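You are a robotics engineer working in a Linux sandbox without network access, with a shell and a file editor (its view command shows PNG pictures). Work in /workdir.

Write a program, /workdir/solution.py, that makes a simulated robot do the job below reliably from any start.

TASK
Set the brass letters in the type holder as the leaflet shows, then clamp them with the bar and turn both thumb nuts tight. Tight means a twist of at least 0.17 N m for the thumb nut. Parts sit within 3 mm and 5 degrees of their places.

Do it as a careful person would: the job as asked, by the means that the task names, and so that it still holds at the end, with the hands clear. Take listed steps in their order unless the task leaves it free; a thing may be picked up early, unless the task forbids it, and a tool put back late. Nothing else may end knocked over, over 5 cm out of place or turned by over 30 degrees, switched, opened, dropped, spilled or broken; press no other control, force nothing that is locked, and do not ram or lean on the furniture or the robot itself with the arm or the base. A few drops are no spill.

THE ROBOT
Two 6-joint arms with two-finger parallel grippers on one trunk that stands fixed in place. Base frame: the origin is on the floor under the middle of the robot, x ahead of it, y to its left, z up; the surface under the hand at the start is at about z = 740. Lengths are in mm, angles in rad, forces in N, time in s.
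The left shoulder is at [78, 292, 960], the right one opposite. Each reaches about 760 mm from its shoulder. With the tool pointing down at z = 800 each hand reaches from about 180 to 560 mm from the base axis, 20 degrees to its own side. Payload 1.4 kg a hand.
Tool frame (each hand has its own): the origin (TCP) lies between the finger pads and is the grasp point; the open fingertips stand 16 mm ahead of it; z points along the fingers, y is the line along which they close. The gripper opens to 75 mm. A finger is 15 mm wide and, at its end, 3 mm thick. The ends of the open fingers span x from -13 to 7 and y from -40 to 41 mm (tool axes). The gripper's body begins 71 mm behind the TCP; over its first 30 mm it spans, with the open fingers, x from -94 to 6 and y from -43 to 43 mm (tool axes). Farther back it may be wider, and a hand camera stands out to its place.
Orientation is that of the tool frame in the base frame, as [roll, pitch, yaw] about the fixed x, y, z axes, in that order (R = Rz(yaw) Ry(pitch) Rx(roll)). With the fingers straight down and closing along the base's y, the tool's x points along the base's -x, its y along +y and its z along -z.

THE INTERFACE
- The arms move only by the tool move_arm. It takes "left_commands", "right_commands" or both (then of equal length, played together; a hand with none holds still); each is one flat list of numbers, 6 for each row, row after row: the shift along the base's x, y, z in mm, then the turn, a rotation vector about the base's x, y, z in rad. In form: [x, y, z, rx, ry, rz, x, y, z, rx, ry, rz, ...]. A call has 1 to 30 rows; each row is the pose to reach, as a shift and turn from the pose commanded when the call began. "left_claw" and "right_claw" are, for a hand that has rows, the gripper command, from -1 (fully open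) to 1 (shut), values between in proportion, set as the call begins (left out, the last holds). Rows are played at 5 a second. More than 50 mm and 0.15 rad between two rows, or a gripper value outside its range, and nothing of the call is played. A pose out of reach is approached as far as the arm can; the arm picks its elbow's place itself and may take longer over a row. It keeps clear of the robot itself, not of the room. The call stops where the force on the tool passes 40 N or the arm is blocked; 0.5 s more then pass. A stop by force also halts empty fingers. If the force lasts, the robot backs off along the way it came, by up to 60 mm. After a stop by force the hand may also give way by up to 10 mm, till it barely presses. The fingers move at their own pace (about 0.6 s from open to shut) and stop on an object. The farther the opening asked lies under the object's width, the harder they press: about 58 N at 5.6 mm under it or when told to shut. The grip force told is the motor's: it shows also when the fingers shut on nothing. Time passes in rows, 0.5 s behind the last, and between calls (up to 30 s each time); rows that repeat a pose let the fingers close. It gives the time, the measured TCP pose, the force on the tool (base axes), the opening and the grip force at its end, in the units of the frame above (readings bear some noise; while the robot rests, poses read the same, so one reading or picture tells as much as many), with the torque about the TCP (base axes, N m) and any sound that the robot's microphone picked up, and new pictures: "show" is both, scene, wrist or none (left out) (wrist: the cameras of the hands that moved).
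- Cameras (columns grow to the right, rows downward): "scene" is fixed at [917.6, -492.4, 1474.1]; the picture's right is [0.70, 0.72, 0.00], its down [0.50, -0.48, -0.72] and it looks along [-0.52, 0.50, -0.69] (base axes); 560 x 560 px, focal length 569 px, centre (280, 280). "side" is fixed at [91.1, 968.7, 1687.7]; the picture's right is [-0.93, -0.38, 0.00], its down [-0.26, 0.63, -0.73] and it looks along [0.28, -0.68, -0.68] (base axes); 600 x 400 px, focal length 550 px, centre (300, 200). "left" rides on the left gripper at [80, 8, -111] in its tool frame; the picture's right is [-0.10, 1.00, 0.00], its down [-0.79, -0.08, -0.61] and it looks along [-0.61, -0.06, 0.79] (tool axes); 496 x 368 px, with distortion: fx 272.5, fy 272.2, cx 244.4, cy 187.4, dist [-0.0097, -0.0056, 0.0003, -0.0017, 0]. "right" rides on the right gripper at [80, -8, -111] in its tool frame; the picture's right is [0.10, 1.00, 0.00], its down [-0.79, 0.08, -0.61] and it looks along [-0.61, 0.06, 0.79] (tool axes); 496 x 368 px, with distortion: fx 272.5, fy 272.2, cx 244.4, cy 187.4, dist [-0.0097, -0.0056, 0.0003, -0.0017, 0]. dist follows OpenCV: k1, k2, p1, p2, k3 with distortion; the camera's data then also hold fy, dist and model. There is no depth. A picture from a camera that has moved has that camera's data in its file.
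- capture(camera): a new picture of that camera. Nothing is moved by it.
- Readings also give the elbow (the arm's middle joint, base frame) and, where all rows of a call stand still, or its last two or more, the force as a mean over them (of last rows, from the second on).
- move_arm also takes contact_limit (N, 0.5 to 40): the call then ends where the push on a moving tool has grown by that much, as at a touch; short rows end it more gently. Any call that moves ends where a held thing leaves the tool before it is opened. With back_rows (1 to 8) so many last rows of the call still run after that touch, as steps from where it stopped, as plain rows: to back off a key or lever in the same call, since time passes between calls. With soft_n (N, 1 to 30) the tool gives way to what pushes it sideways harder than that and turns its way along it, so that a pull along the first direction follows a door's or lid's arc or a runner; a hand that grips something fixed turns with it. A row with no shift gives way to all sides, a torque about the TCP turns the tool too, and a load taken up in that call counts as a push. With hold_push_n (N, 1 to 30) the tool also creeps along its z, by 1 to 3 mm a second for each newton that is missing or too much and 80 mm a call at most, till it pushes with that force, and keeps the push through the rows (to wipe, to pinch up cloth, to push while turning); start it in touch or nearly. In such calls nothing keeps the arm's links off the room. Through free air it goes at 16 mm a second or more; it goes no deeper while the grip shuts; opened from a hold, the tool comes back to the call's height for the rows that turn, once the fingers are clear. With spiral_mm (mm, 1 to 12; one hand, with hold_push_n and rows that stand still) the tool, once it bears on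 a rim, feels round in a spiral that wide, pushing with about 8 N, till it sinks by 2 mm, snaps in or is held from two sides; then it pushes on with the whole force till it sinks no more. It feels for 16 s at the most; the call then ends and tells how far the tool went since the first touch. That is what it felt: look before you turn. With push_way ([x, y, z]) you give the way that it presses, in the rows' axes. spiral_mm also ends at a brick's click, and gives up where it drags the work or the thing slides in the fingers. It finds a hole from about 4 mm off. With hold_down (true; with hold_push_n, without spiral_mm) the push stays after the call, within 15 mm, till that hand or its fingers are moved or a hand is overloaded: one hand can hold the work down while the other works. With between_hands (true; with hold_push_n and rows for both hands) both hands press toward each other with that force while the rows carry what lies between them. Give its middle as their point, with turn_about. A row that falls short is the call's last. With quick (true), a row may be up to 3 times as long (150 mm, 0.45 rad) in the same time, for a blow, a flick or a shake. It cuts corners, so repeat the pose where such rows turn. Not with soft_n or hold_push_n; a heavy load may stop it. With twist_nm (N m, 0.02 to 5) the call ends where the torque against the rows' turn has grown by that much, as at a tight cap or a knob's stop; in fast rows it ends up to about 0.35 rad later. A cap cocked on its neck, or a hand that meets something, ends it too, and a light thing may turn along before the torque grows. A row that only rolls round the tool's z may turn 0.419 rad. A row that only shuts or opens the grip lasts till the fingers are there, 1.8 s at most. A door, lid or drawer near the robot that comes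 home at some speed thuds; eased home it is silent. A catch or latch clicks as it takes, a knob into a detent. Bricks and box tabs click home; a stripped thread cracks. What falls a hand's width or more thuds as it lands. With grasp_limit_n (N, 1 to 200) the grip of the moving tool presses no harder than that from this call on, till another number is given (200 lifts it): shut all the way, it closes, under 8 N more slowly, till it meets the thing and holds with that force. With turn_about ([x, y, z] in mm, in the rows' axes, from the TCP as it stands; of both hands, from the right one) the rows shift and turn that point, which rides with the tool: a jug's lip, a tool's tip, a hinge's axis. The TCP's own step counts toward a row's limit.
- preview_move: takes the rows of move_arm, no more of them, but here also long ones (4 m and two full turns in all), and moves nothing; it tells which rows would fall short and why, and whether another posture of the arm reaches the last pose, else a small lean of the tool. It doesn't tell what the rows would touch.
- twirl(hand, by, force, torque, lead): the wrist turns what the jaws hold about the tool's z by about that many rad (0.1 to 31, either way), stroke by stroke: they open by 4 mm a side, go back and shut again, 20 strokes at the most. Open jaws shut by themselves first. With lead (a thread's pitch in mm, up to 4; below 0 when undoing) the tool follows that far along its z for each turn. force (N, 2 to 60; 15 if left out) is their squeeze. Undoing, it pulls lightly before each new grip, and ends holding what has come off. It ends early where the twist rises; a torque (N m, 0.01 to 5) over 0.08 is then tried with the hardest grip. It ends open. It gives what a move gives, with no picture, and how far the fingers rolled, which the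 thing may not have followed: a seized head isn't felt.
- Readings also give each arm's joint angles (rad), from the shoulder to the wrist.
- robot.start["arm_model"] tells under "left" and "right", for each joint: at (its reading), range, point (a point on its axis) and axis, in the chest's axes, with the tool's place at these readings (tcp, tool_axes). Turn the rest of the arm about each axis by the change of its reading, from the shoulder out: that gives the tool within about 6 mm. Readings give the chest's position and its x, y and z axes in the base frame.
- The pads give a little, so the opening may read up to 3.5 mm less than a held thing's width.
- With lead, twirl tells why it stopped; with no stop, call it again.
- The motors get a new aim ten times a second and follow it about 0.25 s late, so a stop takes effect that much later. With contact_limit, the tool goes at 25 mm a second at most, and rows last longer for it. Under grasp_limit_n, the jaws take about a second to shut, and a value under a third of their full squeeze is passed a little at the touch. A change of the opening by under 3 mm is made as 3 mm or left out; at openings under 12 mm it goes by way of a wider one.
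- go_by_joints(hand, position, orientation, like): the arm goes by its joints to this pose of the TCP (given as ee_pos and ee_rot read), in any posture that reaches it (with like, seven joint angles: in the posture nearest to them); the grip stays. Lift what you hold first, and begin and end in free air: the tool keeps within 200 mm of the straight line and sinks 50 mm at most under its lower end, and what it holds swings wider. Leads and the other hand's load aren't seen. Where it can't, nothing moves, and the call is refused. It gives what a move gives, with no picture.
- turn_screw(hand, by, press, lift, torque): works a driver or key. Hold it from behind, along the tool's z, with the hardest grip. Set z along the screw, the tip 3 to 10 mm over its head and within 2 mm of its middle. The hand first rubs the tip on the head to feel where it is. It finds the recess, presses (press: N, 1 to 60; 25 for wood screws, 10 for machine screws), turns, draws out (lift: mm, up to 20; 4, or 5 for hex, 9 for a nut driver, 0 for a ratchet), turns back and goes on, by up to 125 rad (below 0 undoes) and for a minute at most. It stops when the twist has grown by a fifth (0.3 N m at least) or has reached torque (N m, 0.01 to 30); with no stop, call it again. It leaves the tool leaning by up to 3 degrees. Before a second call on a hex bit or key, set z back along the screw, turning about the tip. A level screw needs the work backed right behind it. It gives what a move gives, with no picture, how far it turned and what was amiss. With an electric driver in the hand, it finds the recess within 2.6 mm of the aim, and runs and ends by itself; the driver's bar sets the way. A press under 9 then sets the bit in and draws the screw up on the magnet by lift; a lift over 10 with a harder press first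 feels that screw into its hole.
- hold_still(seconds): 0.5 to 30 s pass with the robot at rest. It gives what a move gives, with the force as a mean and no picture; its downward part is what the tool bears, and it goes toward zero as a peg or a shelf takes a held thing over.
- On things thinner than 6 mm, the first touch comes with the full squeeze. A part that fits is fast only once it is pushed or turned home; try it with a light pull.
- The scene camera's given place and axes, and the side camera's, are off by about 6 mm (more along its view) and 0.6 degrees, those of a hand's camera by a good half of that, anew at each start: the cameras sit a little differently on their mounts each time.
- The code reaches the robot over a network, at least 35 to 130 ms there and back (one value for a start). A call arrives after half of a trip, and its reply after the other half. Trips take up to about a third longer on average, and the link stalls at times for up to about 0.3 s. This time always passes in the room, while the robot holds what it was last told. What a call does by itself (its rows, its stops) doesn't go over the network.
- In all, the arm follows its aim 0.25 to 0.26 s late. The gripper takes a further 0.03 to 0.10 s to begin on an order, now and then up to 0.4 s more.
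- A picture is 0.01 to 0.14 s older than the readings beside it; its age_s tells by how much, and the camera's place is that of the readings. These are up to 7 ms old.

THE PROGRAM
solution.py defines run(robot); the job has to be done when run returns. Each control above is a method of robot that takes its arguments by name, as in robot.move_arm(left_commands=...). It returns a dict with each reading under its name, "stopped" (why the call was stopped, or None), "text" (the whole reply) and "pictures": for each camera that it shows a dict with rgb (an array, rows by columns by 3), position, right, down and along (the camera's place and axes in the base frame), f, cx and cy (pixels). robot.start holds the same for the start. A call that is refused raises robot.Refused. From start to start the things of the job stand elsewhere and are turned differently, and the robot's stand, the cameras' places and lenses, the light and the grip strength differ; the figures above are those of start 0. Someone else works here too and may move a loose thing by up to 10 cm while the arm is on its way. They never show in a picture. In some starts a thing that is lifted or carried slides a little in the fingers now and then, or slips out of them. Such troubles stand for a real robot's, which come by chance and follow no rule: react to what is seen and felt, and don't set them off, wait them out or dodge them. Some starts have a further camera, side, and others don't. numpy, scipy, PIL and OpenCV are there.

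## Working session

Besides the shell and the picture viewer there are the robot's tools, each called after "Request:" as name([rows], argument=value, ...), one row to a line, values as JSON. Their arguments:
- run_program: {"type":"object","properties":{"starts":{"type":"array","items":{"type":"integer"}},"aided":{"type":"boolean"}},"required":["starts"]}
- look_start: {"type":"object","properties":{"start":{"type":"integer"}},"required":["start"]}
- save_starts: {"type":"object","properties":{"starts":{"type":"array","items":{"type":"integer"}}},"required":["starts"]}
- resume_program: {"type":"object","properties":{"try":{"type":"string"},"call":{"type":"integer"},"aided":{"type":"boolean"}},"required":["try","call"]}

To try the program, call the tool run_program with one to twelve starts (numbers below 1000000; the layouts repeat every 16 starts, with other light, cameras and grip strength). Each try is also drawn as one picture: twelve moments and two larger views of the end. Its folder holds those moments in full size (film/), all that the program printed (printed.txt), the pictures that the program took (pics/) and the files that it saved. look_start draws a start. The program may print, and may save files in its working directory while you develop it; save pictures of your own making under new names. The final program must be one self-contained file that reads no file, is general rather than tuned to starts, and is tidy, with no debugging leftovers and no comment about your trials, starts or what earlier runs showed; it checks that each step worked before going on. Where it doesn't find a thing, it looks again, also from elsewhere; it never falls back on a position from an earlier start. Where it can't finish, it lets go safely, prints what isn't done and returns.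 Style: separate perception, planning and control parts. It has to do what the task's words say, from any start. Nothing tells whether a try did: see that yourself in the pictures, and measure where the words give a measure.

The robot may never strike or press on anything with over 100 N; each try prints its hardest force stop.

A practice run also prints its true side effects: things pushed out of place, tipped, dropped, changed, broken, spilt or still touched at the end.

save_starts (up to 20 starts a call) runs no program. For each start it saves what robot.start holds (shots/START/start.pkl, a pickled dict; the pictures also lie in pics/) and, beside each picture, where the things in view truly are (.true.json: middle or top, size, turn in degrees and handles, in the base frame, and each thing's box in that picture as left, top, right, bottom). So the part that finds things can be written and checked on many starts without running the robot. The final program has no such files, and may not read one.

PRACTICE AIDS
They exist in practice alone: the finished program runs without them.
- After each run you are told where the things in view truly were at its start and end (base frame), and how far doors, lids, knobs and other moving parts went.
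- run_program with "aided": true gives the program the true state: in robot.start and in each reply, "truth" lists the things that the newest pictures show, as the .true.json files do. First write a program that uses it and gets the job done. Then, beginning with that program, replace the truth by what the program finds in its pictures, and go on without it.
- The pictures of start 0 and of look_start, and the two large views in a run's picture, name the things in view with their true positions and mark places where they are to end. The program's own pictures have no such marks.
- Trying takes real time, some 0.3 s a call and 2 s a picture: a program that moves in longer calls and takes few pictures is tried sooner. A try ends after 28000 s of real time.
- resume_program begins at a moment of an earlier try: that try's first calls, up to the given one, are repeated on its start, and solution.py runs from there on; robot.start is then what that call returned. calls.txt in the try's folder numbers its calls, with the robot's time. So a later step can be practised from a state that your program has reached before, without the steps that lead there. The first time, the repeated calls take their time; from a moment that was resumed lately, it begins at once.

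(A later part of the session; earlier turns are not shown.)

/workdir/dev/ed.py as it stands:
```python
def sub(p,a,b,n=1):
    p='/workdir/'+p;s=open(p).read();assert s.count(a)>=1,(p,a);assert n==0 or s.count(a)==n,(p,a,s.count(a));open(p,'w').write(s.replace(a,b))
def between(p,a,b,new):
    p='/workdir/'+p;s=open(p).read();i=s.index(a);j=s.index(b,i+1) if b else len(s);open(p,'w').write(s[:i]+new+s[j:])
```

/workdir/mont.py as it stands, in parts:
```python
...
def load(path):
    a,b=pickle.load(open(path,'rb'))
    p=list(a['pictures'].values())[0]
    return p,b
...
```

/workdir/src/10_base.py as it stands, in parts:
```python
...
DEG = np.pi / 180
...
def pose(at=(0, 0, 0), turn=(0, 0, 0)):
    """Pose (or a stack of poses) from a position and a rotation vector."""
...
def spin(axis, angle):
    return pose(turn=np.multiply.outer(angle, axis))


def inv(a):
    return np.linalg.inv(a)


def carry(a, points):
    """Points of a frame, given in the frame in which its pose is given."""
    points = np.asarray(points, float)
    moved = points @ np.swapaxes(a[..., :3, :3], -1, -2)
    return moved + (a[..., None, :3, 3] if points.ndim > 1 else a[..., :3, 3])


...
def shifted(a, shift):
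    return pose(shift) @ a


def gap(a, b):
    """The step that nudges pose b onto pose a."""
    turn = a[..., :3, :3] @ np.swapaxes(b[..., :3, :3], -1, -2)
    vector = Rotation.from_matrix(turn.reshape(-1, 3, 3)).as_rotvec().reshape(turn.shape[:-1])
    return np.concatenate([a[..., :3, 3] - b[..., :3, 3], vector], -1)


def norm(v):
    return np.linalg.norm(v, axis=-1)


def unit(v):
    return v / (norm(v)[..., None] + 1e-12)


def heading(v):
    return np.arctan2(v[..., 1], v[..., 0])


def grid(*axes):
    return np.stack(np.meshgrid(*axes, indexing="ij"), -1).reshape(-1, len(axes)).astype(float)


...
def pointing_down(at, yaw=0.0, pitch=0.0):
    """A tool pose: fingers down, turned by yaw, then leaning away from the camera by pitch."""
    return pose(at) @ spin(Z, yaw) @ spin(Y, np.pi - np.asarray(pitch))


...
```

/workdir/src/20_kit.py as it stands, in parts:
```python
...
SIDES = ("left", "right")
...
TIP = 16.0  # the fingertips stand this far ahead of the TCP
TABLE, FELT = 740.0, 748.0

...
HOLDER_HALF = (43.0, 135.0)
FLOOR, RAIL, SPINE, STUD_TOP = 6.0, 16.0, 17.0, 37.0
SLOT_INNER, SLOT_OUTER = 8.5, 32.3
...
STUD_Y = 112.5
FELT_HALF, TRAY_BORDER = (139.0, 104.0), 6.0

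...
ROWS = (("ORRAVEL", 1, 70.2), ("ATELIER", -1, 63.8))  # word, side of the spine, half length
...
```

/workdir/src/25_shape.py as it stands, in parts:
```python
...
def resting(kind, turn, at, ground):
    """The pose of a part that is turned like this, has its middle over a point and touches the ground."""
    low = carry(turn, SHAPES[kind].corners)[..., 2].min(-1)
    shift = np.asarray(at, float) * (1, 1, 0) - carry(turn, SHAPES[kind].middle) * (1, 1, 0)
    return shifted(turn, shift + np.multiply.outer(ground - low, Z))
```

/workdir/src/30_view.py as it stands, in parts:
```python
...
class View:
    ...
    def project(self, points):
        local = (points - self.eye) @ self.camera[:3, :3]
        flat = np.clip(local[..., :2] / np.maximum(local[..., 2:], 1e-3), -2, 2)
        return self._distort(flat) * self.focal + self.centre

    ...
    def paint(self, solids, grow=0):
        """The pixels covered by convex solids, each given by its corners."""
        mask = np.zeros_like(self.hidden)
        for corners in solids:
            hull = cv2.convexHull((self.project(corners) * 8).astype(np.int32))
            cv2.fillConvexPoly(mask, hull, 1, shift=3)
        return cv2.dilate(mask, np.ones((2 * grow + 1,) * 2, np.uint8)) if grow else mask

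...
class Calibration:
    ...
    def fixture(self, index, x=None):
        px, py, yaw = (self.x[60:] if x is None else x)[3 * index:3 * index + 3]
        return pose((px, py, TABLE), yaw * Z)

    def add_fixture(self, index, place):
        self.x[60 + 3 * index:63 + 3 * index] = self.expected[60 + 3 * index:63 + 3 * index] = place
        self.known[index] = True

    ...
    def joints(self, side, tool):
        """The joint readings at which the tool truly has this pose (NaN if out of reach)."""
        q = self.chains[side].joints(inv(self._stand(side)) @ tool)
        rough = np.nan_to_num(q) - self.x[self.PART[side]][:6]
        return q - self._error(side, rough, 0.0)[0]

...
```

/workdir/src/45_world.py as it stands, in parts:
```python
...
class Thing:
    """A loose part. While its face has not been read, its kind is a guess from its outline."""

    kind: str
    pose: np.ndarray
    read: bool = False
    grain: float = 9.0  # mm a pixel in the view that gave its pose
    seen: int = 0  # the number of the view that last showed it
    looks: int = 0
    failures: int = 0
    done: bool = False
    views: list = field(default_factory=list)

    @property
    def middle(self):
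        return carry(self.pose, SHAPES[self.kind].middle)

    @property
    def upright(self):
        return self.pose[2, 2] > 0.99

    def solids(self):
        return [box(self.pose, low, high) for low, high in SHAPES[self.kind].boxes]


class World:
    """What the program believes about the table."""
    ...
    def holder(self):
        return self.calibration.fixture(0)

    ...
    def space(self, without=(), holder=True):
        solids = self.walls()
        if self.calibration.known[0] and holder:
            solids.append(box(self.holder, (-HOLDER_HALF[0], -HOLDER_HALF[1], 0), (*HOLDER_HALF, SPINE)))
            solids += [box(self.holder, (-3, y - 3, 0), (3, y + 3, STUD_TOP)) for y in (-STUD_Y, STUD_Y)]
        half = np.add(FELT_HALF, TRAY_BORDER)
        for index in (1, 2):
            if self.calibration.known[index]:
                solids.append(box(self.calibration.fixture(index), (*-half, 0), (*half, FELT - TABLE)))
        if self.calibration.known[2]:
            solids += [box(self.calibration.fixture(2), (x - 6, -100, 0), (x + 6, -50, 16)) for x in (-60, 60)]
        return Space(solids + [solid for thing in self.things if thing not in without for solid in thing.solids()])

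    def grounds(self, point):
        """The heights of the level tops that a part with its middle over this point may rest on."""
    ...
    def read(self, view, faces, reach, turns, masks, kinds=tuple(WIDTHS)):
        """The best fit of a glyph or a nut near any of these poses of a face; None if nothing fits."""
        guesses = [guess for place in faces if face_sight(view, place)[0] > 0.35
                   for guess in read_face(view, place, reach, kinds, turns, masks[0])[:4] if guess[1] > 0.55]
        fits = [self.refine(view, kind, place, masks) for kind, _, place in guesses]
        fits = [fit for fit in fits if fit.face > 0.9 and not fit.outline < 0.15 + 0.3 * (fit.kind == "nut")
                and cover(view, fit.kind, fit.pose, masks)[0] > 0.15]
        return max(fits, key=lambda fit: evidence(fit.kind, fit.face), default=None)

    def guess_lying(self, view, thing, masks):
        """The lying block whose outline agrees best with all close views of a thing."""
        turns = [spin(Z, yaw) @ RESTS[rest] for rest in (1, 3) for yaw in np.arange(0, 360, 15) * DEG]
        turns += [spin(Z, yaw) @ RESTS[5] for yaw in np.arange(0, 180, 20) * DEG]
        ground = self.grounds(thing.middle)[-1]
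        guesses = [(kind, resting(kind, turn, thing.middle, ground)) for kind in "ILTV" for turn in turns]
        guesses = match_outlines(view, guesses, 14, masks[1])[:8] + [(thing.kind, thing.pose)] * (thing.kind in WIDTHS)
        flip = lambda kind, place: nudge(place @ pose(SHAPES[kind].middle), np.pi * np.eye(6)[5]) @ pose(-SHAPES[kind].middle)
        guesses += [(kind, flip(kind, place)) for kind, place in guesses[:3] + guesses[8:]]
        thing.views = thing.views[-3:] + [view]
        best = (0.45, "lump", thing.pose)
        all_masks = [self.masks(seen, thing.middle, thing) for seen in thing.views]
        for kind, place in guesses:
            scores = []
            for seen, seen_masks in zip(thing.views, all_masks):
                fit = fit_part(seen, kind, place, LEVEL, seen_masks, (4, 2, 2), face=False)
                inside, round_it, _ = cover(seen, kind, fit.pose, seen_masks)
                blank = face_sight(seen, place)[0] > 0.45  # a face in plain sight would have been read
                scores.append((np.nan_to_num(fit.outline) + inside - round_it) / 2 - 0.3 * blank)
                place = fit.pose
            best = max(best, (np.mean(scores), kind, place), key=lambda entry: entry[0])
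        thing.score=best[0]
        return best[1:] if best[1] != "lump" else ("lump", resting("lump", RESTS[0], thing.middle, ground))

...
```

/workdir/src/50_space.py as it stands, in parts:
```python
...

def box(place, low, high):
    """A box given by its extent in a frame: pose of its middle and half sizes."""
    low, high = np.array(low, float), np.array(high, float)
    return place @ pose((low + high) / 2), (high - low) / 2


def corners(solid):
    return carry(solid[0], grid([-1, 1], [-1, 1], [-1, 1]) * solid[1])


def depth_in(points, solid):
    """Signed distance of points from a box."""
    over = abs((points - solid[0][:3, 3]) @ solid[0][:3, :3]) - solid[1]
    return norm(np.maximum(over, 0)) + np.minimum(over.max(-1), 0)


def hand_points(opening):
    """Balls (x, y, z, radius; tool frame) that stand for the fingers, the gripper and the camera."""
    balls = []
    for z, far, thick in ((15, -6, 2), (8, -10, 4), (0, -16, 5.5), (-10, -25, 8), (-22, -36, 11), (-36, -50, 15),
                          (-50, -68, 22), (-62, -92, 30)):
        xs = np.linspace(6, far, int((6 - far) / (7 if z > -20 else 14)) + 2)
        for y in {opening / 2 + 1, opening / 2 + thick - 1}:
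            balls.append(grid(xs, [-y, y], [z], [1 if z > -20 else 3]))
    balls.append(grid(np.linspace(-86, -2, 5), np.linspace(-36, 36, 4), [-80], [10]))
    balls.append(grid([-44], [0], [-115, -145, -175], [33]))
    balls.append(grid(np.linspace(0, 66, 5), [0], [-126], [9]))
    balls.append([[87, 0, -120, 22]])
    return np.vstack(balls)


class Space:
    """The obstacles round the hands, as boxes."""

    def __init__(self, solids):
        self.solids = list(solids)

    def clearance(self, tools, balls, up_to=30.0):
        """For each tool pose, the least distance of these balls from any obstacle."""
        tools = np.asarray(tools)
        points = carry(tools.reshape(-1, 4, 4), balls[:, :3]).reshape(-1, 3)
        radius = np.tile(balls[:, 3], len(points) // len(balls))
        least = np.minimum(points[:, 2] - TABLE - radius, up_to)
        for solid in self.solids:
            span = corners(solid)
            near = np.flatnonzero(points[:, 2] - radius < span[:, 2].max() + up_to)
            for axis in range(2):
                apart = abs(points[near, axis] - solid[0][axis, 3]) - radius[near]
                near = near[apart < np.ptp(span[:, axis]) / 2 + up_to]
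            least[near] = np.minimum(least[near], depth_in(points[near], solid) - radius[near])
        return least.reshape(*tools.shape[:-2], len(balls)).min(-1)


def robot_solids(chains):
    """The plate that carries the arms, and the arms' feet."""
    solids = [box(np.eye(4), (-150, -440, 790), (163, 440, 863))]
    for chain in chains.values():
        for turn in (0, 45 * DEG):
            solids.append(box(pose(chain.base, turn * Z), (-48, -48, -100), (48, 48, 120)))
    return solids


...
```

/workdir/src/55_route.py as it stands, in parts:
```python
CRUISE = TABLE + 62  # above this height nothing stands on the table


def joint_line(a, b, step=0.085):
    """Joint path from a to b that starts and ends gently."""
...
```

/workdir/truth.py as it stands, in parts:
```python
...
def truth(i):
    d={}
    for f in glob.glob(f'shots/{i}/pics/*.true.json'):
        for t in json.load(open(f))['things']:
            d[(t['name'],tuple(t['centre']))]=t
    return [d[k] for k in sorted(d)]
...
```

```bash
cd /workdir && cat > src/60_grasp.py <<'E'
# ======================================================================================
# Planning: grasps, and putting a part down on the way to take it anew
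# ======================================================================================

LIFT = 46.0  # parts are approached and left straight upward, by this much
PLAY = 12.0  # the fingers open this much wider than the part


@lru_cache(maxsize=None)
def grasps_of(kind):
    """Ways to hold a part: tool poses in its frame, the widths between the pads, and their costs."""
    if kind == "nut":
        options, centre = grid(np.arange(0, 360, 15), np.arange(-20, 31, 10), [0], [0]), 6.0
    elif kind == "bar":
        options, centre = grid([0, 180], np.arange(-30, 31, 10), [0], [0]), 3.0
    else:
        options, centre = grid(np.arange(0, 360, 90), np.arange(-180, 180, 10), [-5, 0, 5], [-4, 0]), 19.0
    yaw, pitch, aside, deeper = options.T
    turn = pointing_down(centre * Z, yaw * DEG + (kind == "bar") * np.pi / 2, pitch * DEG)
    tools = turn @ pose(np.c_[aside, 0 * aside, deeper - TIP])
    pad = grid(np.arange(-24, 7, 2), [0], np.arange(-11, 16, 2))
    pad = carry(tools, pad[pad[:, 0] > np.interp(pad[:, 2], *FLARE)])
    area = 4 * np.any([((pad > low) & (pad < high)).all(-1) for low, high in SHAPES[kind].boxes], 0).sum(1)
    if kind not in WIDTHS:
        return tools, np.full(len(tools), 2 * (NUT_RADIUS if kind == "nut" else BAR_HALF[0])), 0 * area
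    across = yaw % 180 > 0
    on_foot = ((pad[..., 2] < FOOT_HEIGHT + 3) & (abs(pad[..., 1]) < WIDTHS[kind] / 2 + 3)).any(1)
    keep = (area > 60) & ~(across & on_foot)
    return tools[keep], np.where(across, BODY_DEPTH, WIDTHS[kind])[keep], (45 / area[keep]) ** 2


def strain(calibration, side, tools):
    """How awkward tool poses are for an arm; infinite where it cannot take them."""
    q = calibration.joints(side, tools)
    slack = calibration.chains[side].slack(q)
    stretch = np.nan_to_num(q[..., 2]) - 0.24
    cost = 0.4 * np.exp(-np.maximum(slack, 0) / 0.12) + 0.6 * np.exp(-np.maximum(stretch - 0.2, 0) / 0.2)
    return np.where((slack > 0.07) & (stretch > 0.24), cost, np.inf)


def grasp_costs(calibration, space, kind, places, least=2.5, play=PLAY):
    """The cost of each grasp with each arm, for a part at each of these poses."""
    grasps, widths, _ = grasps_of(kind)
    tools = np.asarray(places)[:, None] @ grasps
    costs = np.full((len(tools), len(SIDES), len(grasps)), np.inf)
    at, which = np.nonzero(tools[..., 2, 2] < -np.cos(57 * DEG))
    tools = tools[at, which]
    strains = np.array([np.maximum(strain(calibration, side, tools), strain(calibration, side, shifted(tools, LIFT * Z)))
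                        for side in SIDES]).T
    for width in set(widths):
        some = (widths[which] == width) & np.isfinite(strains).any(1)
        if some.any():
            tight, wide = space.clearance(tools[some], hand_points(width + play), 15.0, split=-15)
            room = np.minimum(tight, wide - 5)
            cost = 0.5 * np.exp(-np.maximum(room, 0) / 3) + 0.25 * np.arccos(np.minimum(-tools[some, 2, 2], 1)) ** 2
            costs[at[some], :, which[some]] = strains[some] + np.where(room > least, cost, np.inf)[:, None]
    return costs


def free_spots(world, thing):
    """Points on the table or a tray with room round them, near each arm and between both."""
    spots = grid(np.arange(255, 480, 20), np.arange(-420, 421, 20), [TABLE])
    spots = spots[(carry(inv(world.holder), spots)[:, 0] > -195) & (norm(spots - thing.middle) > 1)]
    spots[:, 2] = [world.grounds(spot)[0] for spot in spots]
    room = world.space([thing]).clearance(pose(spots), np.array([[0, 0, 45.0, 0]]), 90.0, floor=False)
    room = np.minimum(room, [world.room_on_ground(spot) + 25 for spot in spots])
    chosen = []
    for anchor in ((310, 0), (350, 0), (350, 200), (350, -200)):
        apart = np.min([norm(spots - spot) for spot in chosen + [0 * Z]], 0)
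        merit = np.where((room > 50) & (apart > 50), np.minimum(room, 90) - 0.3 * norm(spots[:, :2] - anchor), -np.inf)
        if np.isfinite(merit.max()):
            chosen.append(spots[np.argmax(merit)])
    return chosen


def stopovers(world, thing, rests):
    """Poses in which a part can be put down for a while."""
    turns = (spin(Z, np.arange(0, 360, 180 if thing.kind == "nut" else 20) * DEG)[:, None] @ RESTS[rests]).reshape(-1, 4, 4)
    return np.array([resting(thing.kind, turn, spot, spot[2]) for spot in free_spots(world, thing) for turn in turns])


@dataclass
class Move:
    """One pick and place, and the cost of the whole way of which it is the first step."""

    thing: Thing
    side: str
    grasp: int
    target: np.ndarray
    last: bool
    cost: float


def plan_move(world, thing, goals, goal_costs):
    """The first move of the cheapest way to bring a part to one of its goal poses; None if there is none."""
    calibration, space, effort = world.calibration, world.space([thing]), 1.0 + grasps_of(thing.kind)[2]
    taking = grasp_costs(calibration, space, thing.kind, [thing.pose])[0] + effort
    for side, grasp in thing.barred:
        taking[SIDES.index(side), norm(gap(grasps_of(thing.kind)[0], grasp)[:, 3:]) < 15 * DEG] = np.inf
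    places, ending = goals, goal_costs
    if not (taking + ending).min() < 2.8 and thing.kind != "bar":
        rest = int(np.argmax(RESTS[:, 2, :3] @ thing.pose[2, :3]))
        stops = stopovers(world, thing, [0] if thing.kind == "nut" else sorted({0, rest}) if rest < 5 else [0, 1, 3])
        if len(stops):
            costs = grasp_costs(calibration, space, thing.kind, stops, 3.5)
            places = np.concatenate([goals, stops])
            for _ in range(3):
                onward = (costs + effort + ending.min(0)).min((1, 2))
                ending = np.concatenate([goal_costs, costs + onward[:, None, None]])
    total = taking + ending
    place, arm, grasp = np.unravel_index(np.argmin(total), total.shape)
    if np.isfinite(total.min()):
        return Move(thing, SIDES[arm], grasp, places[place], place < len(goals), total.min())
    return None


def slot_places():
    """The letters in the leaflet's order, each with its pose in the holder when its row is closed up."""
    places = []
    for word, side, half in ROWS:
        ends = np.cumsum([WIDTHS[letter] for letter in word]) - half
        x = side * (SLOT_INNER + SLOT_OUTER) / 2
        places += [(letter, pose((x, end - WIDTHS[letter] / 2, FLOOR))) for letter, end in zip(word, ends)]
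    return places


def plan_letter(world, thing, place):
    """The next move toward setting a block in its slot, held so that the fingers stay off its neighbours."""
    goals = world.holder @ place @ spin(Z, np.array([0, np.pi][:1 + (thing.kind in "OI")]))
    costs = grasp_costs(world.calibration, world.space([thing]), thing.kind, goals, 1.2, 0.0)
    costs[..., abs(grasps_of(thing.kind)[0][:, 0, 1]) < 0.5] = np.inf
    return plan_move(world, thing, goals, costs)
E
python - <<'E'
exec(open('/workdir/dev/ed.py').read())
sub('src/20_kit.py','TABLE, FELT = 740.0, 748.0','FLARE = ((-62, -50, -36, -22, -10, 0, 8, 16), (-92, -68, -50, -36, -25, -16, -10, -6.5))  # far edge: z, x\nTABLE, FELT = 740.0, 748.0')
between('src/50_space.py','def hand_points','def robot_solids','''def hand_points(opening):
    """Balls (x, y, z, radius; tool frame) that stand for the fingers, the gripper and the camera."""
    balls = []
    for z in (15, 12, 9, 6, 3, 0, -5, -10, -22, -36, -50, -62):
        far, thick = np.interp(z, *FLARE) + 1, np.interp(z, (-62, -36, -10, 15), (30, 15, 8, 2))
        xs = np.linspace(6, far, int((6 - far) / 14) + 2)
        for y in {opening / 2 + 1, opening / 2 + thick - 1}:
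            balls.append(grid(xs, [-y, y], [z], [1 if z > -20 else 3]))
    balls.append(grid(np.linspace(-86, -2, 5), np.linspace(-36, 36, 4), [-80], [10]))
    balls.append(grid([-44], [0], [-115, -145, -175], [33]))
    balls.append(grid(np.linspace(0, 66, 5), [0], [-126], [9]))
    balls.append([[87, 0, -120, 22]])
    return np.vstack(balls)


class Space:
    """The obstacles round the hands, as boxes."""

    def __init__(self, solids):
        self.solids = list(solids)

    def distances(self, tools, balls, up_to=30.0):
        """For each tool pose, the distance of each of these balls from the nearest obstacle."""
        tools = np.asarray(tools)
        points = carry(tools.reshape(-1, 4, 4), balls[:, :3]).reshape(-1, 3)
        radius = np.tile(balls[:, 3], len(points) // len(balls))
        least = np.minimum(points[:, 2] - TABLE - radius, up_to)
        low = np.flatnonzero(points[:, 2] - radius < CRUISE + up_to)
        for solid in self.solids:
            span = corners(solid)
            near = low if span[:, 2].max() < CRUISE else np.arange(len(points))
            for axis in range(3):
                apart = abs(points[near, axis] - solid[0][axis, 3]) - radius[near]
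                near = near[apart < np.ptp(span[:, axis]) / 2 + up_to]
            least[near] = np.minimum(least[near], depth_in(points[near], solid) - radius[near])
        return least.reshape(*tools.shape[:-2], len(balls))

    def clearance(self, tools, balls):
        return self.distances(tools, balls).min(-1)

    def room(self, tools, opening):
        """The clearance of a hand at work; its body is to keep farther off than its fingertips."""
        balls = hand_points(opening)
        return (self.distances(tools, balls, 18.0) - 6.0 * (balls[:, 2] < -15)).min(-1)


''')
sub('src/55_route.py','''CRUISE = TABLE + 62  # above this height nothing stands on the table


''','')
sub('src/50_space.py','''

def box(''','''
CRUISE = TABLE + 62  # above this height nothing loose stands on the table


def box(''')
sub('src/60_grasp.py','''            tight, wide = space.clearance(tools[some], hand_points(width + play), 15.0, split=-15)
            room = np.minimum(tight, wide - 5)
''','''            room = space.room(tools[some], width + play)
''')
between('src/60_grasp.py','def free_spots','def stopovers','''def free_spots(world, thing):
    """Points on the table or a tray with room round them, near each arm and between both."""
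    spots = grid(np.arange(255, 480, 20), np.arange(-420, 421, 20), [TABLE])
    spots = spots[carry(inv(world.holder), spots)[:, 0] > -195]
    room = np.full(len(spots), 90.0)
    for index, half in enumerate((HOLDER_HALF, TRAY_HALF, TRAY_HALF)):
        depth = depth_in(spots, box(world.calibration.fixture(index), (*np.negative(half), -200), (*half, 200)))
        room = np.minimum(room, abs(depth) + 20 if index else depth)
        spots[depth < 0, 2] = FELT
    for solid in world.space([thing]).solids:
        if TABLE + 12 < corners(solid)[:, 2].max() < CRUISE:
            room = np.minimum(room, depth_in(spots + 8 * Z, solid))
    chosen = []
    for anchor in ((300, 0), (340, 0), (350, 200), (350, -200)):
        apart = np.min([norm(spots - spot) for spot in chosen + [0 * Z]], 0)
        merit = np.where((room > 45) & (apart > 50), room - 0.3 * norm(spots[:, :2] - anchor), -np.inf)
        if np.isfinite(merit.max()):
            chosen.append(spots[np.argmax(merit)])
    return chosen


''')
sub('src/20_kit.py','FELT_HALF, TRAY_BORDER = (139.0, 104.0), 6.0','FELT_HALF, TRAY_HALF = (139.0, 104.0), (145.0, 110.0)')
sub('src/45_world.py','''        half = np.add(FELT_HALF, TRAY_BORDER)
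''','')
sub('src/45_world.py','(*-half, 0), (*half, FELT - TABLE)','(*np.negative(TRAY_HALF), 0), (*TRAY_HALF, FELT - TABLE)')
sub('src/45_world.py','np.add(FELT_HALF, TRAY_BORDER)','TRAY_HALF')
sub('src/45_world.py','    views: list = field(default_factory=list)\n','    views: list = field(default_factory=list)\n    barred: list = field(default_factory=list)  # hands and grasps that failed on it where it is\n')
sub('src/45_world.py','fit.face > 0.9 and','fit.face > 0.935 and')
sub('src/45_world.py','        thing.score=best[0]\n','')
sub('src/30_view.py','''        for corners in solids:
            hull = cv2.convexHull((self.project(corners) * 8).astype(np.int32))
            cv2.fillConvexPoly(mask, hull, 1, shift=3)''','''        for corners in solids:
            if ((corners - self.eye) @ self.camera[:3, 2]).min() > 5:
                cv2.fillConvexPoly(mask, cv2.convexHull((self.project(corners) * 8).astype(np.int32)), 1, shift=3)''')
E
cat > p1.py <<'E'
exec(open('dev/lib.py').read())
def trueworld(i):
    st=pickle.load(open(f'shots/{i}/start.pkl','rb'));w=World(st);T=truth(i);H=[t for t in T if 'holder' in t['name']][0]['centre']
    c=w.calibration;c.add_fixture(0,[H[0],H[1],0]);c.add_fixture(1,[H[0]-30,H[1]+290,0]);c.add_fixture(2,[H[0]-30,H[1]-290,0])
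    for t in T:
        if 'letter' in t['name']:
            k=t['name'].split()[1].upper();rest={0:0,90:1,96:3}.get(t['tilt'],0)
            turn=spin(Z,(t['yaw']+90)*DEG)@RESTS[rest]
            w.things.append(Thing(k,resting(k,turn,t['centre'],w.grounds(np.array(t['centre']))[0]),True))
    w.things.append(Thing('bar',c.fixture(2)@pose((0,-75,16),np.pi/2*Z),True))
    return w
if __name__=='__main__':
  for i in map(int,sys.argv[1:]):
    w=trueworld(i);out=[];t0=time.time();n=0
    for letter,place in slot_places():
        s=letter+':'
        for k in range(5):
            P=[plan_letter(w,t,place) for t in w.things if t.kind==letter and not t.done];P=[p for p in P if p]
            if not P:s+='NONE';break
            m=min(P,key=lambda m:m.cost);G=grasps_of(letter)[0][m.grasp];n+=1
            tl=lambda P:np.arccos(np.clip(-(P@G)[2,2],-1,1))/DEG
            s+='%s%.0f>%.0f(%.1f)'%(m.side[0],tl(m.thing.pose),tl(m.target),m.cost) if k==0 else ' %s%.0f>%.0f'%(m.side[0],tl(m.thing.pose),tl(m.target))
            m.thing.pose=m.target
            if m.last:m.thing.done=True;break
        out.append(s)
    print(i,w.holder[:2,3],n,'%.0fs'%(time.time()-t0),' | '.join(out),flush=True)
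E
export OMP_NUM_THREADS=1; python p1.py 0 1 2 3 > o1.txt 2>&1 & python p1.py 12 13 14 15 > o2.txt 2>&1; wait; cat o1.txt o2.txt
```

```text
0 [480.  -5.] 21 30s O:l40>40(1.5) | R:r20>20(1.4) | R:r20>20(1.5) | A:l30>30(1.4) | V:l40>40(1.5) | E:l10>10(2.5) l20>20 | L:l20>20(1.4) | A:l20>20(1.4) | T:r10>10(1.3) | E:l4>4(4.4) r46>50 r10>10 | L:l4>4(4.4) r46>50 r10>10 | I:l0>0(6.2) r10>10 l50>40 l20>20 | E:NONE | R:l10>10(1.2)
1 [380. -55.] 21 23s O:l20>20(1.3) | R:r0>0(1.2) | R:r0>0(1.2) | A:l0>0(1.9) | V:r10>10(1.2) | E:l10>10(1.3) | L:r0>0(1.5) | A:l0>0(2.3) r0>0 | T:r30>30(2.6) r0>0 | E:l0>0(2.4) r10>10 | L:l0>0(2.4) r0>0 | I:l20>20(2.7) l20>20 | E:l30>30(3.5) l40>50 | R:l10>10(2.3) r0>0
2 [530.  -5.] 17 18s O:l10>10(2.5) r20>20 | R:r30>30(1.8) | R:l40>40(1.8) | A:l20>20(1.7) | V:r20>20(2.7) l30>30 | E:l40>40(1.6) | L:l10>10(1.6) | A:NONE | T:r20>20(1.3) | E:l0>0(2.6) l30>30 | L:l30>30(1.6) | I:NONE | E:l30>30(2.6) l20>20 | R:r0>0(2.5) l30>30
3 [380.  -5.] 19 10s O:l10>10(1.2) | R:r0>0(1.2) | R:r0>0(1.2) | A:l10>10(1.2) | V:r20>20(2.4) r10>10 | E:l10>10(1.3) | L:l10>10(1.3) | A:l0>0(2.2) r0>0 | T:r30>30(2.5) r0>0 | E:l10>10(1.3) | L:l10>10(1.7) | I:l46>50(4.5) l0>0 l20>20 | E:l10>10(1.4) | R:l10>10(1.2)
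12 [380. -55.] 19 13s O:l10>10(2.3) r0>0 | R:r0>0(1.2) | R:r0>0(1.2) | A:l10>10(1.2) | V:r10>10(1.2) | E:l10>10(1.3) | L:l10>10(1.3) | A:l0>0(2.2) r0>0 | T:r0>0(1.2) | E:l10>10(1.3) | L:l0>0(1.5) | I:l20>20(4.9) l50>40 l20>20 | E:l20>20(2.6) r10>10 | R:l10>10(1.3)
13 [380. -55.] 18 19s O:NONE | R:r0>0(1.1) | R:l10>10(1.3) | A:l10>10(1.2) | V:r10>10(1.2) | E:l10>10(1.3) | L:l10>10(1.3) | A:l10>10(3.7) l40>50 r0>0 | T:r0>0(1.2) | E:l10>10(1.3) | L:l20>20(2.5) r0>0 | I:l10>10(1.7) | E:l20>20(3.0) l40>50 | R:r10>10(2.3) r0>0
14 [480.  -5.] 18 20s O:NONE | R:r20>20(1.3) | R:r20>20(1.5) | A:l30>30(1.4) | V:l40>40(1.5) | E:l10>10(1.5) | L:l10>10(1.4) | A:l10>10(2.3) r10>10 | T:r10>10(1.3) | E:l20>20(2.5) r10>10 | L:l30>30(2.6) l20>20 | I:l20>20(1.5) | E:l0>0(3.2) l40>50 | R:l10>10(2.4) l10>10
15 [ 430. -105.] 23 30s O:r40>40(1.5) | R:r0>0(1.2) | R:r10>10(1.3) | A:l30>30(1.4) | V:r10>10(1.2) | E:l0>0(2.4) r10>10 | L:l0>0(2.4) r10>10 | A:r40>40(1.4) | T:r0>0(1.2) | E:l10>10(2.4) r10>10 | L:l20>20(3.0) l40>50 | I:l10>10(4.8) r50>40 r10>10 | E:l14>14(5.5) l46>50 l0>0 r10>10 | R:r10>10(1.3)
```

```bash
cd /workdir && cat > p2.py <<'E'
__name__='x'
exec(open('p1.py').read())
for i in range(16):
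    w=trueworld(i)
    for t in w.things:
        if t.kind=='bar':continue
        sp=w.space([t]);c=grasp_costs(w.calibration,sp,t.kind,[t.pose])[0]
        n=np.isfinite(c).sum()
        if n<6:
            G=t.pose@grasps_of(t.kind)[0];ok=G[:,2,2]<-np.cos(57*DEG);G=G[ok]
            st=np.min([np.maximum(strain(w.calibration,s,G),strain(w.calibration,s,shifted(G,LIFT*Z))) for s in SIDES],0)
            rm=sp.room(G,30)
            print(i,t.kind,t.middle.round(),'tilt %.0f head %.0f x %.0f'%(np.arccos(np.clip(t.pose[2,2],-1,1))/DEG,heading(t.pose[:3,2])/DEG,heading(t.pose[:3,0])/DEG),'n',n,'ik',np.isfinite(st).sum(),'best room',rm[np.isfinite(st)].max() if np.isfinite(st).any() else None,'holder',w.holder[:2,3])
E
OMP_NUM_THREADS=1 python p2.py
```

```text
0 E [618. 265. 749.] tilt 90 head 98 x -172 n 0 ik 0 best room None holder [480.  -5.]
1 E [173. 232. 749.] tilt 90 head -37 x 53 n 0 ik 41 best room -3.3164764610771984 holder [380. -55.]
1 I [208. 300. 763.] tilt 0 head 0 x -91 n 5 ik 143 best room 10.032725822694907 holder [380. -55.]
1 T [ 181. -336.  755.] tilt 0 head 0 x 40 n 0 ik 125 best room 1.571354031241384 holder [380. -55.]
2 A [586. 424. 750.] tilt 90 head -57 x 33 n 0 ik 0 best room None holder [530.  -5.]
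2 I [473. 140. 746.] tilt 90 head -28 x 62 n 4 ik 5 best room 6.097672477460264 holder [530.  -5.]
11 I [292.  53. 746.] tilt 90 head 155 x -115 n 2 ik 30 best room 4.198803300038507 holder [ 430. -105.]
12 I [519. 313. 746.] tilt 90 head -136 x -46 n 1 ik 13 best room 3.293229578664774 holder [380. -55.]
13 O [178. 261. 750.] tilt 90 head 129 x -141 n 0 ik 12 best room -37.79155826761678 holder [380. -55.]
```

```bash
cd /workdir && python - <<'E'
exec(open('/workdir/dev/ed.py').read())
between('src/60_grasp.py','@lru_cache','def strain','''@lru_cache(maxsize=None)
def grasps_of(kind):
    """Ways to hold a part: tool poses in its frame, the widths between the pads, and their costs."""
    if kind == "nut":
        frames = [(pose(6 * Z, yaw * DEG * Z), 2 * NUT_RADIUS) for yaw in range(0, 180, 15)]
    elif kind == "bar":
        frames = [(pose(3 * Z, np.pi / 2 * Z), 2 * BAR_HALF[0])]
    else:
        frames = [(pose(19 * Z, np.pi / 2 * Z), BODY_DEPTH), (pose(18 * Z), WIDTHS[kind]),
                  (pose(TYPE_HEIGHT / 2 * Z, np.pi / 2 * X), TYPE_HEIGHT)]
    ranges = (range(-180, 180, 10), (-5, 0, 5), (-4, 0)) if kind in WIDTHS else (range(-30, 31, 10), [0], [0])
    flip, pitch, aside, deeper = grid((0, np.pi), *ranges).T
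    ways = pointing_down(0 * Z, flip, pitch * DEG) @ pose(np.c_[aside, 0 * aside, deeper - TIP])
    tools = np.concatenate([frame @ ways for frame, _ in frames])
    widths = np.repeat([width for _, width in frames], len(ways))
    if kind not in WIDTHS:
        return tools, widths, 0 * widths
    pad = grid(np.arange(-24, 7, 2), [0], np.arange(-11, 16, 2))
    pad = carry(tools, pad[pad[:, 0] > np.interp(pad[:, 2], *FLARE)])
    area = 4 * np.any([((pad > low) & (pad < high)).all(-1) for low, high in SHAPES[kind].boxes], 0).sum(1)
    on_foot = ((pad[..., 2] < FOOT_HEIGHT + 3) & (abs(pad[..., 1]) < WIDTHS[kind] / 2 + 3)).any(1)
    keep = (area > 60) & ~(on_foot & (abs(tools[:, 0, 1]) > 0.5))
    return tools[keep], widths[keep], (45 / area[keep]) ** 2 + 0.15 * abs(tools[keep, 2, 1])


''')
E
export OMP_NUM_THREADS=1; python p2.py; python p1.py 0 1 2 4 5 6 > o1.txt 2>&1 & python p1.py 7 8 9 10 11 13 14 > o2.txt 2>&1; wait; cat o1.txt o2.txt
```

```text
1 E [173. 232. 749.] tilt 90 head -37 x 53 n 0 ik 117 best room -3.3164764610771984 holder [380. -55.]
1 I [208. 300. 763.] tilt 0 head 0 x -91 n 5 ik 146 best room 10.032725822694907 holder [380. -55.]
1 T [ 181. -336.  755.] tilt 0 head 0 x 40 n 0 ik 126 best room 1.571354031241384 holder [380. -55.]
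2 I [473. 140. 746.] tilt 90 head -28 x 62 n 4 ik 58 best room 6.097672477460264 holder [530.  -5.]
12 I [519. 313. 746.] tilt 90 head -136 x -46 n 3 ik 29 best room 6.5 holder [380. -55.]
13 O [178. 261. 750.] tilt 90 head 129 x -141 n 0 ik 88 best room 3.9624141688727548 holder [380. -55.]
0 [480.  -5.] 22 34s O:l40>40(1.5) | R:r20>20(1.4) | R:r20>20(1.5) | A:l30>30(1.4) | V:l40>40(1.5) | E:l10>10(2.5) l20>20 | L:l20>20(1.4) | A:l20>20(1.4) | T:r10>10(1.3) | E:l30>30(3.3) l40>50 | L:l4>4(4.3) r46>50 r10>10 | I:l0>0(4.8) r50>40 l20>20 | E:l4>4(4.4) r46>50 r20>20 | R:l10>10(1.3)
1 [380. -55.] 21 26s O:l20>20(1.3) | R:r0>0(1.2) | R:r0>0(1.2) | A:l0>0(1.9) | V:r10>10(1.2) | E:l10>10(1.3) | L:r0>0(1.5) | A:l0>0(2.2) r0>0 | T:r30>30(2.6) r0>0 | E:l0>0(2.4) r10>10 | L:l0>0(2.4) r0>0 | I:l20>20(2.7) l20>20 | E:l30>30(3.5) l40>50 | R:l0>0(2.3) r0>0
2 [530.  -5.] 20 21s O:l0>0(2.4) r20>20 | R:r30>30(1.8) | R:l40>40(1.8) | A:l20>20(1.7) | V:r20>20(2.7) l30>30 | E:l40>40(1.6) | L:l10>10(1.6) | A:l20>20(4.2) l50>40 r20>20 | T:r20>20(1.4) | E:l0>0(2.5) l30>30 | L:l30>30(1.6) | I:NONE | E:l30>30(2.6) l20>20 | R:r0>0(2.4) l30>30
4 [530.  -5.] 15 17s O:NONE | R:r20>20(1.4) | R:r20>20(3.0) l50>50 | A:l40>40(1.6) | V:l50>50(1.7) | E:l40>40(1.5) | L:l10>10(1.5) | A:l30>30(2.5) r20>20 | T:r20>20(1.4) | E:l30>30(1.5) | L:l30>30(1.5) | I:NONE | E:l10>10(1.4) | R:l20>20(2.6) l30>30
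5 [ 480. -105.] 20 22s O:r40>40(1.5) | R:r0>0(1.2) | R:r10>10(1.3) | A:l0>0(2.3) r10>10 | V:r10>10(1.3) | E:l40>40(1.5) | L:l0>0(2.6) r20>20 | A:l20>20(2.4) r0>0 | T:r0>0(1.2) | E:l30>30(1.9) | L:l10>10(2.4) r10>10 | I:l30>30(1.7) | E:l4>4(4.4) l46>50 r10>10 | R:l30>30(1.4)
6 [530.  -5.] 18 23s O:l0>0(2.4) r20>20 | R:r30>30(1.8) | R:l30>30(1.9) | A:l40>40(1.6) | V:l50>50(1.7) | E:l20>20(1.6) | L:l10>10(1.5) | A:NONE | T:r30>30(2.6) r20>20 | E:l20>20(2.7) l30>30 | L:l30>30(1.9) | I:l20>20(1.6) | E:l30>30(2.6) l20>20 | R:r20>20(2.6) l30>30
7 [430.  -5.] 19 24s O:l20>20(1.3) | R:r10>10(1.2) | R:r10>10(1.3) | A:l0>0(3.0) l40>50 | V:r20>20(1.3) | E:l10>10(1.3) | L:l10>10(1.3) | A:l16>16(4.3) l46>50 r0>0 | T:r0>0(1.2) | E:l10>10(1.3) | L:l0>0(2.4) r10>10 | I:l20>20(1.5) | E:l0>0(2.4) l10>10 | R:l20>20(1.6)
8 [ 530. -155.] 21 21s O:l0>0(2.3) r10>10 | R:r10>10(1.4) | R:r10>10(1.5) | A:r30>30(1.7) | V:r0>0(1.5) | E:l10>10(2.7) r20>20 | L:l50>50(2.2) | A:l4>4(4.4) l46>50 r0>0 | T:r20>20(1.4) | E:l40>40(2.7) r10>10 | L:l20>20(2.5) r10>10 | I:l50>50(1.9) | E:l40>40(2.8) r10>10 | R:r30>30(1.6)
9 [ 380. -155.] 17 9s O:r20>20(1.2) | R:r0>0(1.2) | R:r0>0(1.2) | A:l30>30(1.4) | V:r0>0(1.4) | E:l20>20(1.4) | L:r0>0(1.3) | A:r20>20(1.3) | T:r0>0(1.2) | E:l30>30(1.4) | L:l10>10(2.4) r0>0 | I:l14>14(4.6) l46>50 r10>10 | E:l20>20(1.4) | R:r0>0(1.2)
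10 [ 430. -105.] 22 23s O:l40>40(1.5) | R:r0>0(1.2) | R:r10>10(1.3) | A:l0>0(2.3) r10>10 | V:r10>10(1.2) | E:l20>20(1.4) | L:l0>0(2.4) r10>10 | A:l0>0(2.3) r0>0 | T:r0>0(1.2) | E:l30>30(1.4) | L:l10>10(2.4) r0>0 | I:l0>0(4.7) r50>40 r10>10 | E:l0>0(2.3) r10>10 | R:l10>10(2.3) r0>0
11 [ 430. -105.] 19 13s O:l40>40(1.5) | R:r0>0(1.2) | R:r10>10(1.4) | A:r0>0(1.3) | V:r10>10(1.2) | E:r10>10(1.3) | L:r10>10(2.3) | A:l30>30(1.5) | T:r0>0(1.2) | E:l30>30(1.4) | L:l0>0(2.4) r0>0 | I:l0>0(4.9) r50>40 r10>10 | E:l10>10(2.4) r10>10 | R:l0>0(2.3) r0>0
13 [380. -55.] 18 24s O:NONE | R:r0>0(1.1) | R:l10>10(1.3) | A:l10>10(1.2) | V:r10>10(1.2) | E:l10>10(1.3) | L:l10>10(1.3) | A:l10>10(3.7) l40>50 r0>0 | T:r0>0(1.2) | E:l10>10(1.3) | L:l10>10(2.5) r0>0 | I:l10>10(1.7) | E:l20>20(3.0) l40>50 | R:r0>0(2.3) r0>0
14 [480.  -5.] 18 25s O:NONE | R:r20>20(1.3) | R:r20>20(1.5) | A:l30>30(1.4) | V:l40>40(1.5) | E:l10>10(1.5) | L:l10>10(1.4) | A:l10>10(2.3) r10>10 | T:r10>10(1.3) | E:l20>20(2.5) r10>10 | L:l30>30(2.6) l20>20 | I:l20>20(1.5) | E:l0>0(3.2) l40>50 | R:l10>10(2.4) l10>10
```

```bash
cd /workdir && cat > p3.py <<'E'
__name__='x'
exec(open('p1.py').read())
for i,kind in ((2,'I'),(4,'O'),(4,'I'),(6,'A'),(13,'O'),(14,'O')):
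    w=trueworld(i)
    for t in w.things:
        if t.kind!=kind:continue
        sp=w.space([t]);c=grasp_costs(w.calibration,sp,t.kind,[t.pose])[0];G,W,_=grasps_of(kind)
        print(i,t.kind,t.middle.round(),'tilt %.0f head %.0f x %.0f'%(np.arccos(np.clip(t.pose[2,2],-1,1))/DEG,heading(t.pose[:3,2])/DEG,heading(t.pose[:3,0])/DEG),np.isfinite(c).sum(1),set(W[np.isfinite(c).any(0)]))
        S=free_spots(w,t);print('   spots',np.array(S).tolist())
        rest = int(np.argmax(RESTS[:, 2, :3] @ t.pose[2, :3]))
        a=grasp_costs(w.calibration,sp,kind,stopovers(w,t,[0]),3.5);b=grasp_costs(w.calibration,sp,kind,stopovers(w,t,[rest]),3.5)
        a=np.isfinite(a).any(0);b=np.isfinite(b).any(0);print('   up',a.sum(),'lying',b.sum(),'both',(a&b).sum(),'start&lying',(np.isfinite(c)&b).sum())
    for l,place in slot_places():
        if l==kind:
            goals = w.holder @ place @ spin(Z, np.array([0, np.pi][:1 + (kind in "OI")]));costs = grasp_costs(w.calibration, w.space(), kind, goals, 1.2, 0.0);costs[..., abs(grasps_of(kind)[0][:, 0, 1]) < 0.5] = np.inf;print('   goal',np.isfinite(costs).sum((0,2)))
E
OMP_NUM_THREADS=1 python p3.py
```

```text
2 I [473. 140. 746.] tilt 90 head -28 x 62 [4 0] {np.float64(18.0)}
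   spots [[355.0, 0.0, 740.0], [355.0, -60.0, 740.0], [355.0, 80.0, 740.0], [355.0, -120.0, 740.0]]
   up 408 lying 76 both 0 start&lying 4
   goal [48 22]
4 O [544. 435. 750.] tilt 96 head -113 x 67 [43  0] {np.float64(21.0), np.float64(31.0)}
   spots [[355.0, 0.0, 740.0], [355.0, -60.0, 740.0], [355.0, 60.0, 740.0], [355.0, -120.0, 740.0]]
   up 472 lying 336 both 0 start&lying 41
   goal [ 0 54]
4 I [419. 140. 750.] tilt 96 head -97 x 83 [86 25] {np.float64(13.0), np.float64(31.0)}
   spots [[355.0, 0.0, 740.0], [355.0, -60.0, 740.0], [355.0, 100.0, 740.0], [355.0, -120.0, 740.0]]
   up 408 lying 272 both 0 start&lying 106
   goal [48 22]
6 A [403. 231. 763.] tilt 0 head 0 x 110 [117   6] {np.float64(18.0), np.float64(21.0)}
   spots [[355.0, 0.0, 740.0], [355.0, -60.0, 740.0], [355.0, 80.0, 740.0], [355.0, -120.0, 740.0]]
   up 472 lying 472 both 472 start&lying 123
6 A [431. 427. 750.] tilt 96 head 109 x -71 [108   0] {np.float64(21.0), np.float64(31.0)}
   spots [[355.0, 0.0, 740.0], [355.0, -60.0, 740.0], [355.0, 80.0, 740.0], [355.0, -120.0, 740.0]]
   up 472 lying 336 both 0 start&lying 105
   goal [22 22]
   goal [ 9 46]
13 O [178. 261. 750.] tilt 90 head 129 x -141 [0 0] set()
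   spots [[255.0, 0.0, 740.0], [255.0, -60.0, 740.0], [275.0, 180.0, 748.0], [355.0, -320.0, 748.0]]
   up 472 lying 306 both 13 start&lying 0
   goal [ 34 138]
14 O [463. 434. 750.] tilt 96 head 80 x -100 [72  0] {np.float64(21.0), np.float64(31.0)}
   spots [[295.0, 0.0, 740.0], [335.0, -40.0, 740.0], [335.0, 100.0, 740.0], [335.0, -120.0, 740.0]]
   up 472 lying 336 both 0 start&lying 70
   goal [22 80]
```

```bash
cd /workdir && python - <<'E'
exec(open('/workdir/dev/ed.py').read())
between('src/60_grasp.py','def grasp_costs','def free_spots','''def standoff(tools):
    """Where a hand comes from and goes back to: straight up, but along its fingers close to the robot's plate."""
    back = tools[..., :3, 2] / tools[..., 2:3, 2]
    return shifted(tools, LIFT * np.where(tools[..., :1, 3] < 220, back, Z))


def grasp_costs(world, thing, places, least=2.5, play=PLAY):
    """The cost of each grasp with each arm, for a part at each of these poses."""
    grasps, widths, _ = grasps_of(thing.kind)
    space, walls = world.space([thing]), Space(robot_solids(world.chains))
    tools = np.asarray(places)[:, None] @ grasps
    costs = np.full((len(tools), len(SIDES), len(grasps)), np.inf)
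    at, which = np.nonzero(tools[..., 2, 2] < -np.cos(57 * DEG))
    tools = np.array([tools[at, which], standoff(tools[at, which])])
    strains = np.array([strain(world.calibration, side, tools).max(0) for side in SIDES]).T
    for width in set(widths):
        some = (widths[which] == width) & np.isfinite(strains).any(1)
        if some.any():
            low, high = tools[:, some]
            room = np.minimum(space.room(low, width + play), walls.room(high, width + play))
            cost = 0.5 * np.exp(-np.maximum(room, 0) / 3) + 0.25 * np.arccos(np.minimum(-low[:, 2, 2], 1)) ** 2
            costs[at[some], :, which[some]] = strains[some] + np.where(room > least, cost, np.inf)[:, None]
    return costs


''')
between('src/60_grasp.py','def stopovers','@dataclass','''def stopovers(world, thing):
    """Poses in which a part can be let go on its way; one that is turned over may fall the last bit."""
    rest = int(np.argmax(RESTS[:, 2, :3] @ thing.pose[2, :3]))
    if thing.kind == "nut" or rest == 0:
        rests = RESTS[:1]
    elif rest == 5:
        rests = pose(turn=[(np.pi / 2 + TIPPED) * X, (LEAN + TIPPED) * Y, np.pi * X])
    else:
        rests = np.array([RESTS[rest], spin(unit(gap(RESTS[rest], RESTS[0])[3:]), TIPPED), RESTS[0]])
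    turns = (spin(Z, np.arange(0, 360, 360 if thing.kind == "nut" else 20) * DEG)[:, None] @ rests).reshape(-1, 4, 4)
    return np.array([resting(thing.kind, turn, spot, spot[2]) for spot in free_spots(world, thing) for turn in turns])


''')
sub('src/60_grasp.py','PLAY = 12.0','TIPPED = 12 * DEG  # a block let go at this tilt falls flat\nPLAY = 12.0')
sub('src/60_grasp.py','''    calibration, space, effort = world.calibration, world.space([thing]), 1.0 + grasps_of(thing.kind)[2]
    taking = grasp_costs(calibration, space, thing.kind, [thing.pose])[0] + effort''','''    effort = 1.0 + grasps_of(thing.kind)[2]
    taking = grasp_costs(world, thing, [thing.pose])[0] + effort''')
sub('src/60_grasp.py','''        rest = int(np.argmax(RESTS[:, 2, :3] @ thing.pose[2, :3]))
        stops = stopovers(world, thing, [0] if thing.kind == "nut" else sorted({0, rest}) if rest < 5 else [0, 1, 3])
''','''        stops = stopovers(world, thing)
''')
sub('src/60_grasp.py','grasp_costs(calibration, space, thing.kind, stops, 3.5)','grasp_costs(world, thing, stops, 3.5)')
sub('src/60_grasp.py','grasp_costs(world.calibration, world.space([thing]), thing.kind, goals, 1.2, 0.0)','grasp_costs(world, thing, goals, 1.2, 0.0)')
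sub('src/50_space.py','(-150, -440, 790), (163, 440, 863)','(-150, -440, 794), (157, 440, 859)')
sub('p1.py',"            m.thing.pose=m.target\n","""            m.thing.pose=m.target
            if not m.last:
                R=m.target.copy();R[:3,3]=0;ups=RESTS[:,2,:3]@R[:3,:3].T;up=ups[np.argmax(ups[:,2])];ax=np.cross(up,Z);R=spin(unit(ax),np.arcsin(norm(ax)))@R
                m.thing.pose=resting(letter,R,m.thing.middle,w.grounds(m.thing.middle)[0])
""")
E
export OMP_NUM_THREADS=1; python p1.py 0 1 2 3 4 5 6 12 > o1.txt 2>&1 & python p1.py 7 8 9 10 11 13 14 15 > o2.txt 2>&1; wait; cat o1.txt o2.txt | python -c "
import sys
for l in sys.stdin:
    a=l.split('|');print(a[0][:28],[x for x in a if 'NONE' in x or x.count('>')>2])"
```

```text
0 [480.  -5.] 20 58s O:l40>4 [' L:l4>4(3.9) l36>48 l20>20 ']
1 [380. -55.] 20 36s O:l20>2 []
2 [530.  -5.] 20 31s O:l0>0( [' A:l20>20(4.1) l30>48 r20>20 ', ' I:NONE ']
3 [380.  -5.] 18 13s O:l10>1 []
4 [530.  -5.] 20 28s O:l16>1 ['4 [530.  -5.] 20 28s O:l16>16(4.0) l36>48 r20>20 ']
5 [ 480. -105.] 18 26s O:r40 []
6 [530.  -5.] 20 30s O:l0>0( []
12 [380. -55.] 19 18s O:l10> [' I:l20>20(4.8) l30>48 r10>10 ']
7 [430.  -5.] 19 36s O:l20>2 [' A:l0>0(3.8) l30>48 r0>0 ']
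8 [ 530. -155.] 21 31s O:l0> [' A:l14>14(3.8) r36>48 r0>0 ']
9 [ 380. -155.] 17 14s O:r20 [' I:l14>14(4.0) l36>48 r10>10 ']
10 [ 430. -105.] 20 25s O:l4 []
11 [ 430. -105.] 18 16s O:l4 [' I:l0>0(4.8) l30>48 r10>10 ']
13 [380. -55.] 17 36s O:NONE ['13 [380. -55.] 17 36s O:NONE ']
14 [480.  -5.] 21 42s O:l4>4 ['14 [480.  -5.] 21 42s O:l4>4(3.8) l36>48 r10>10 ']
15 [ 430. -105.] 21 54s O:r4 [' E:l14>14(3.8) l36>48 r10>10 ']
```

```bash
cd /workdir && cat > p3.py <<'E'
__name__='x'
exec(open('p1.py').read())
for i,kind in ((2,'I'),(13,'O')):
    w=trueworld(i)
    for t in w.things:
        if t.kind!=kind:continue
        sp=w.space([t]);c=grasp_costs(w,t,[t.pose])[0];G,W,_=grasps_of(kind)
        print(i,t.kind,t.middle.round(),'tilt %.0f head %.0f x %.0f'%(np.arccos(np.clip(t.pose[2,2],-1,1))/DEG,heading(t.pose[:3,2])/DEG,heading(t.pose[:3,0])/DEG),np.isfinite(c).sum(1),set(W[np.isfinite(c).any(0)]))
        S=stopovers(w,t);a=grasp_costs(w,t,S,3.5).reshape(-1,3,2,len(G));a=np.isfinite(a).any(0)
        print('   lying,tipped,up',a.sum((1,2)),'both',(a[0]&a[1]).sum(),'start&lying',(np.isfinite(c)&a[0]).sum())
        T=t.pose@G;ok=T[:,2,2]<-np.cos(57*DEG)
        R=[]
        for k in np.flatnonzero(ok):
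            for s in SIDES:
                if np.isfinite(strain(w.calibration,s,T[k])):
                    b=hand_points(W[k]+PLAY);d=sp.distances(T[k],b)-6*(b[:,2]<-15)
                    R.append((round(d.min(),1),s,W[k],(T[k][:3,2]).round(2),b[d.argmin()].round(),strain(w.calibration,s,standoff(T[k])).round(1)))
        for r in sorted(R,key=lambda r:-r[0])[:8]:print('     ',*r)
E
OMP_NUM_THREADS=1 python p3.py
```

```text
2 I [473. 140. 746.] tilt 90 head -28 x 62 [4 0] {np.float64(18.0)}
   lying,tipped,up [ 76 394 408] both 0 start&lying 4
      6.1 left 18.0 [ 0.3  -0.16 -0.94] [  6. -16.  15.   1.] 0.0
      6.0 left 18.0 [ 0. -0. -1.] [-13. -16.   3.   1.] 0.0
      5.9 left 18.0 [ 0.44 -0.23 -0.87] [ 6. 16. 15.  1.] 0.0
      5.2 left 18.0 [ 0.15 -0.08 -0.98] [-10. -16.   6.   1.] 0.0
      2.3 left 18.0 [ 0. -0. -1.] [-13. -16.   3.   1.] 0.1
      -2.2 left 31.0 [-0.23 -0.44 -0.87] [-9. 24.  9.  1.] 0.1
      -2.4 left 31.0 [-0.16 -0.3  -0.94] [  6. -22.  15.   1.] 0.0
      -2.6 left 31.0 [-0.08 -0.15 -0.98] [  6. -22.  15.   1.] 0.0
13 O [178. 261. 750.] tilt 90 head 129 x -141 [0 0] set()
   lying,tipped,up [307 469 472] both 35 start&lying 0
      0.8 left 31.0 [-0.27 -0.22 -0.94] [  6.  50. -62.   3.] 0.0
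      -0.3 left 31.0 [-0.27 -0.22 -0.94] [  6.  50. -62.   3.] 0.0
      -0.8 left 31.0 [-0.39 -0.31 -0.87] [-67. -44. -50.   3.] 0.0
      -0.9 left 31.0 [-0.39 -0.31 -0.87] [-77. -50. -62.   3.] 0.0
      -1.9 left 31.0 [-0.39 -0.31 -0.87] [-67. -44. -50.   3.] 0.0
      -2.0 left 31.0 [-0.39 -0.31 -0.87] [-67. -44. -50.   3.] 0.0
      -2.6 left 31.0 [-0.39 -0.31 -0.87] [-67. -44. -50.   3.] 0.0
      -2.6 left 31.0 [-0.39 -0.31 -0.87] [-67. -44. -50.   3.] 0.0
```

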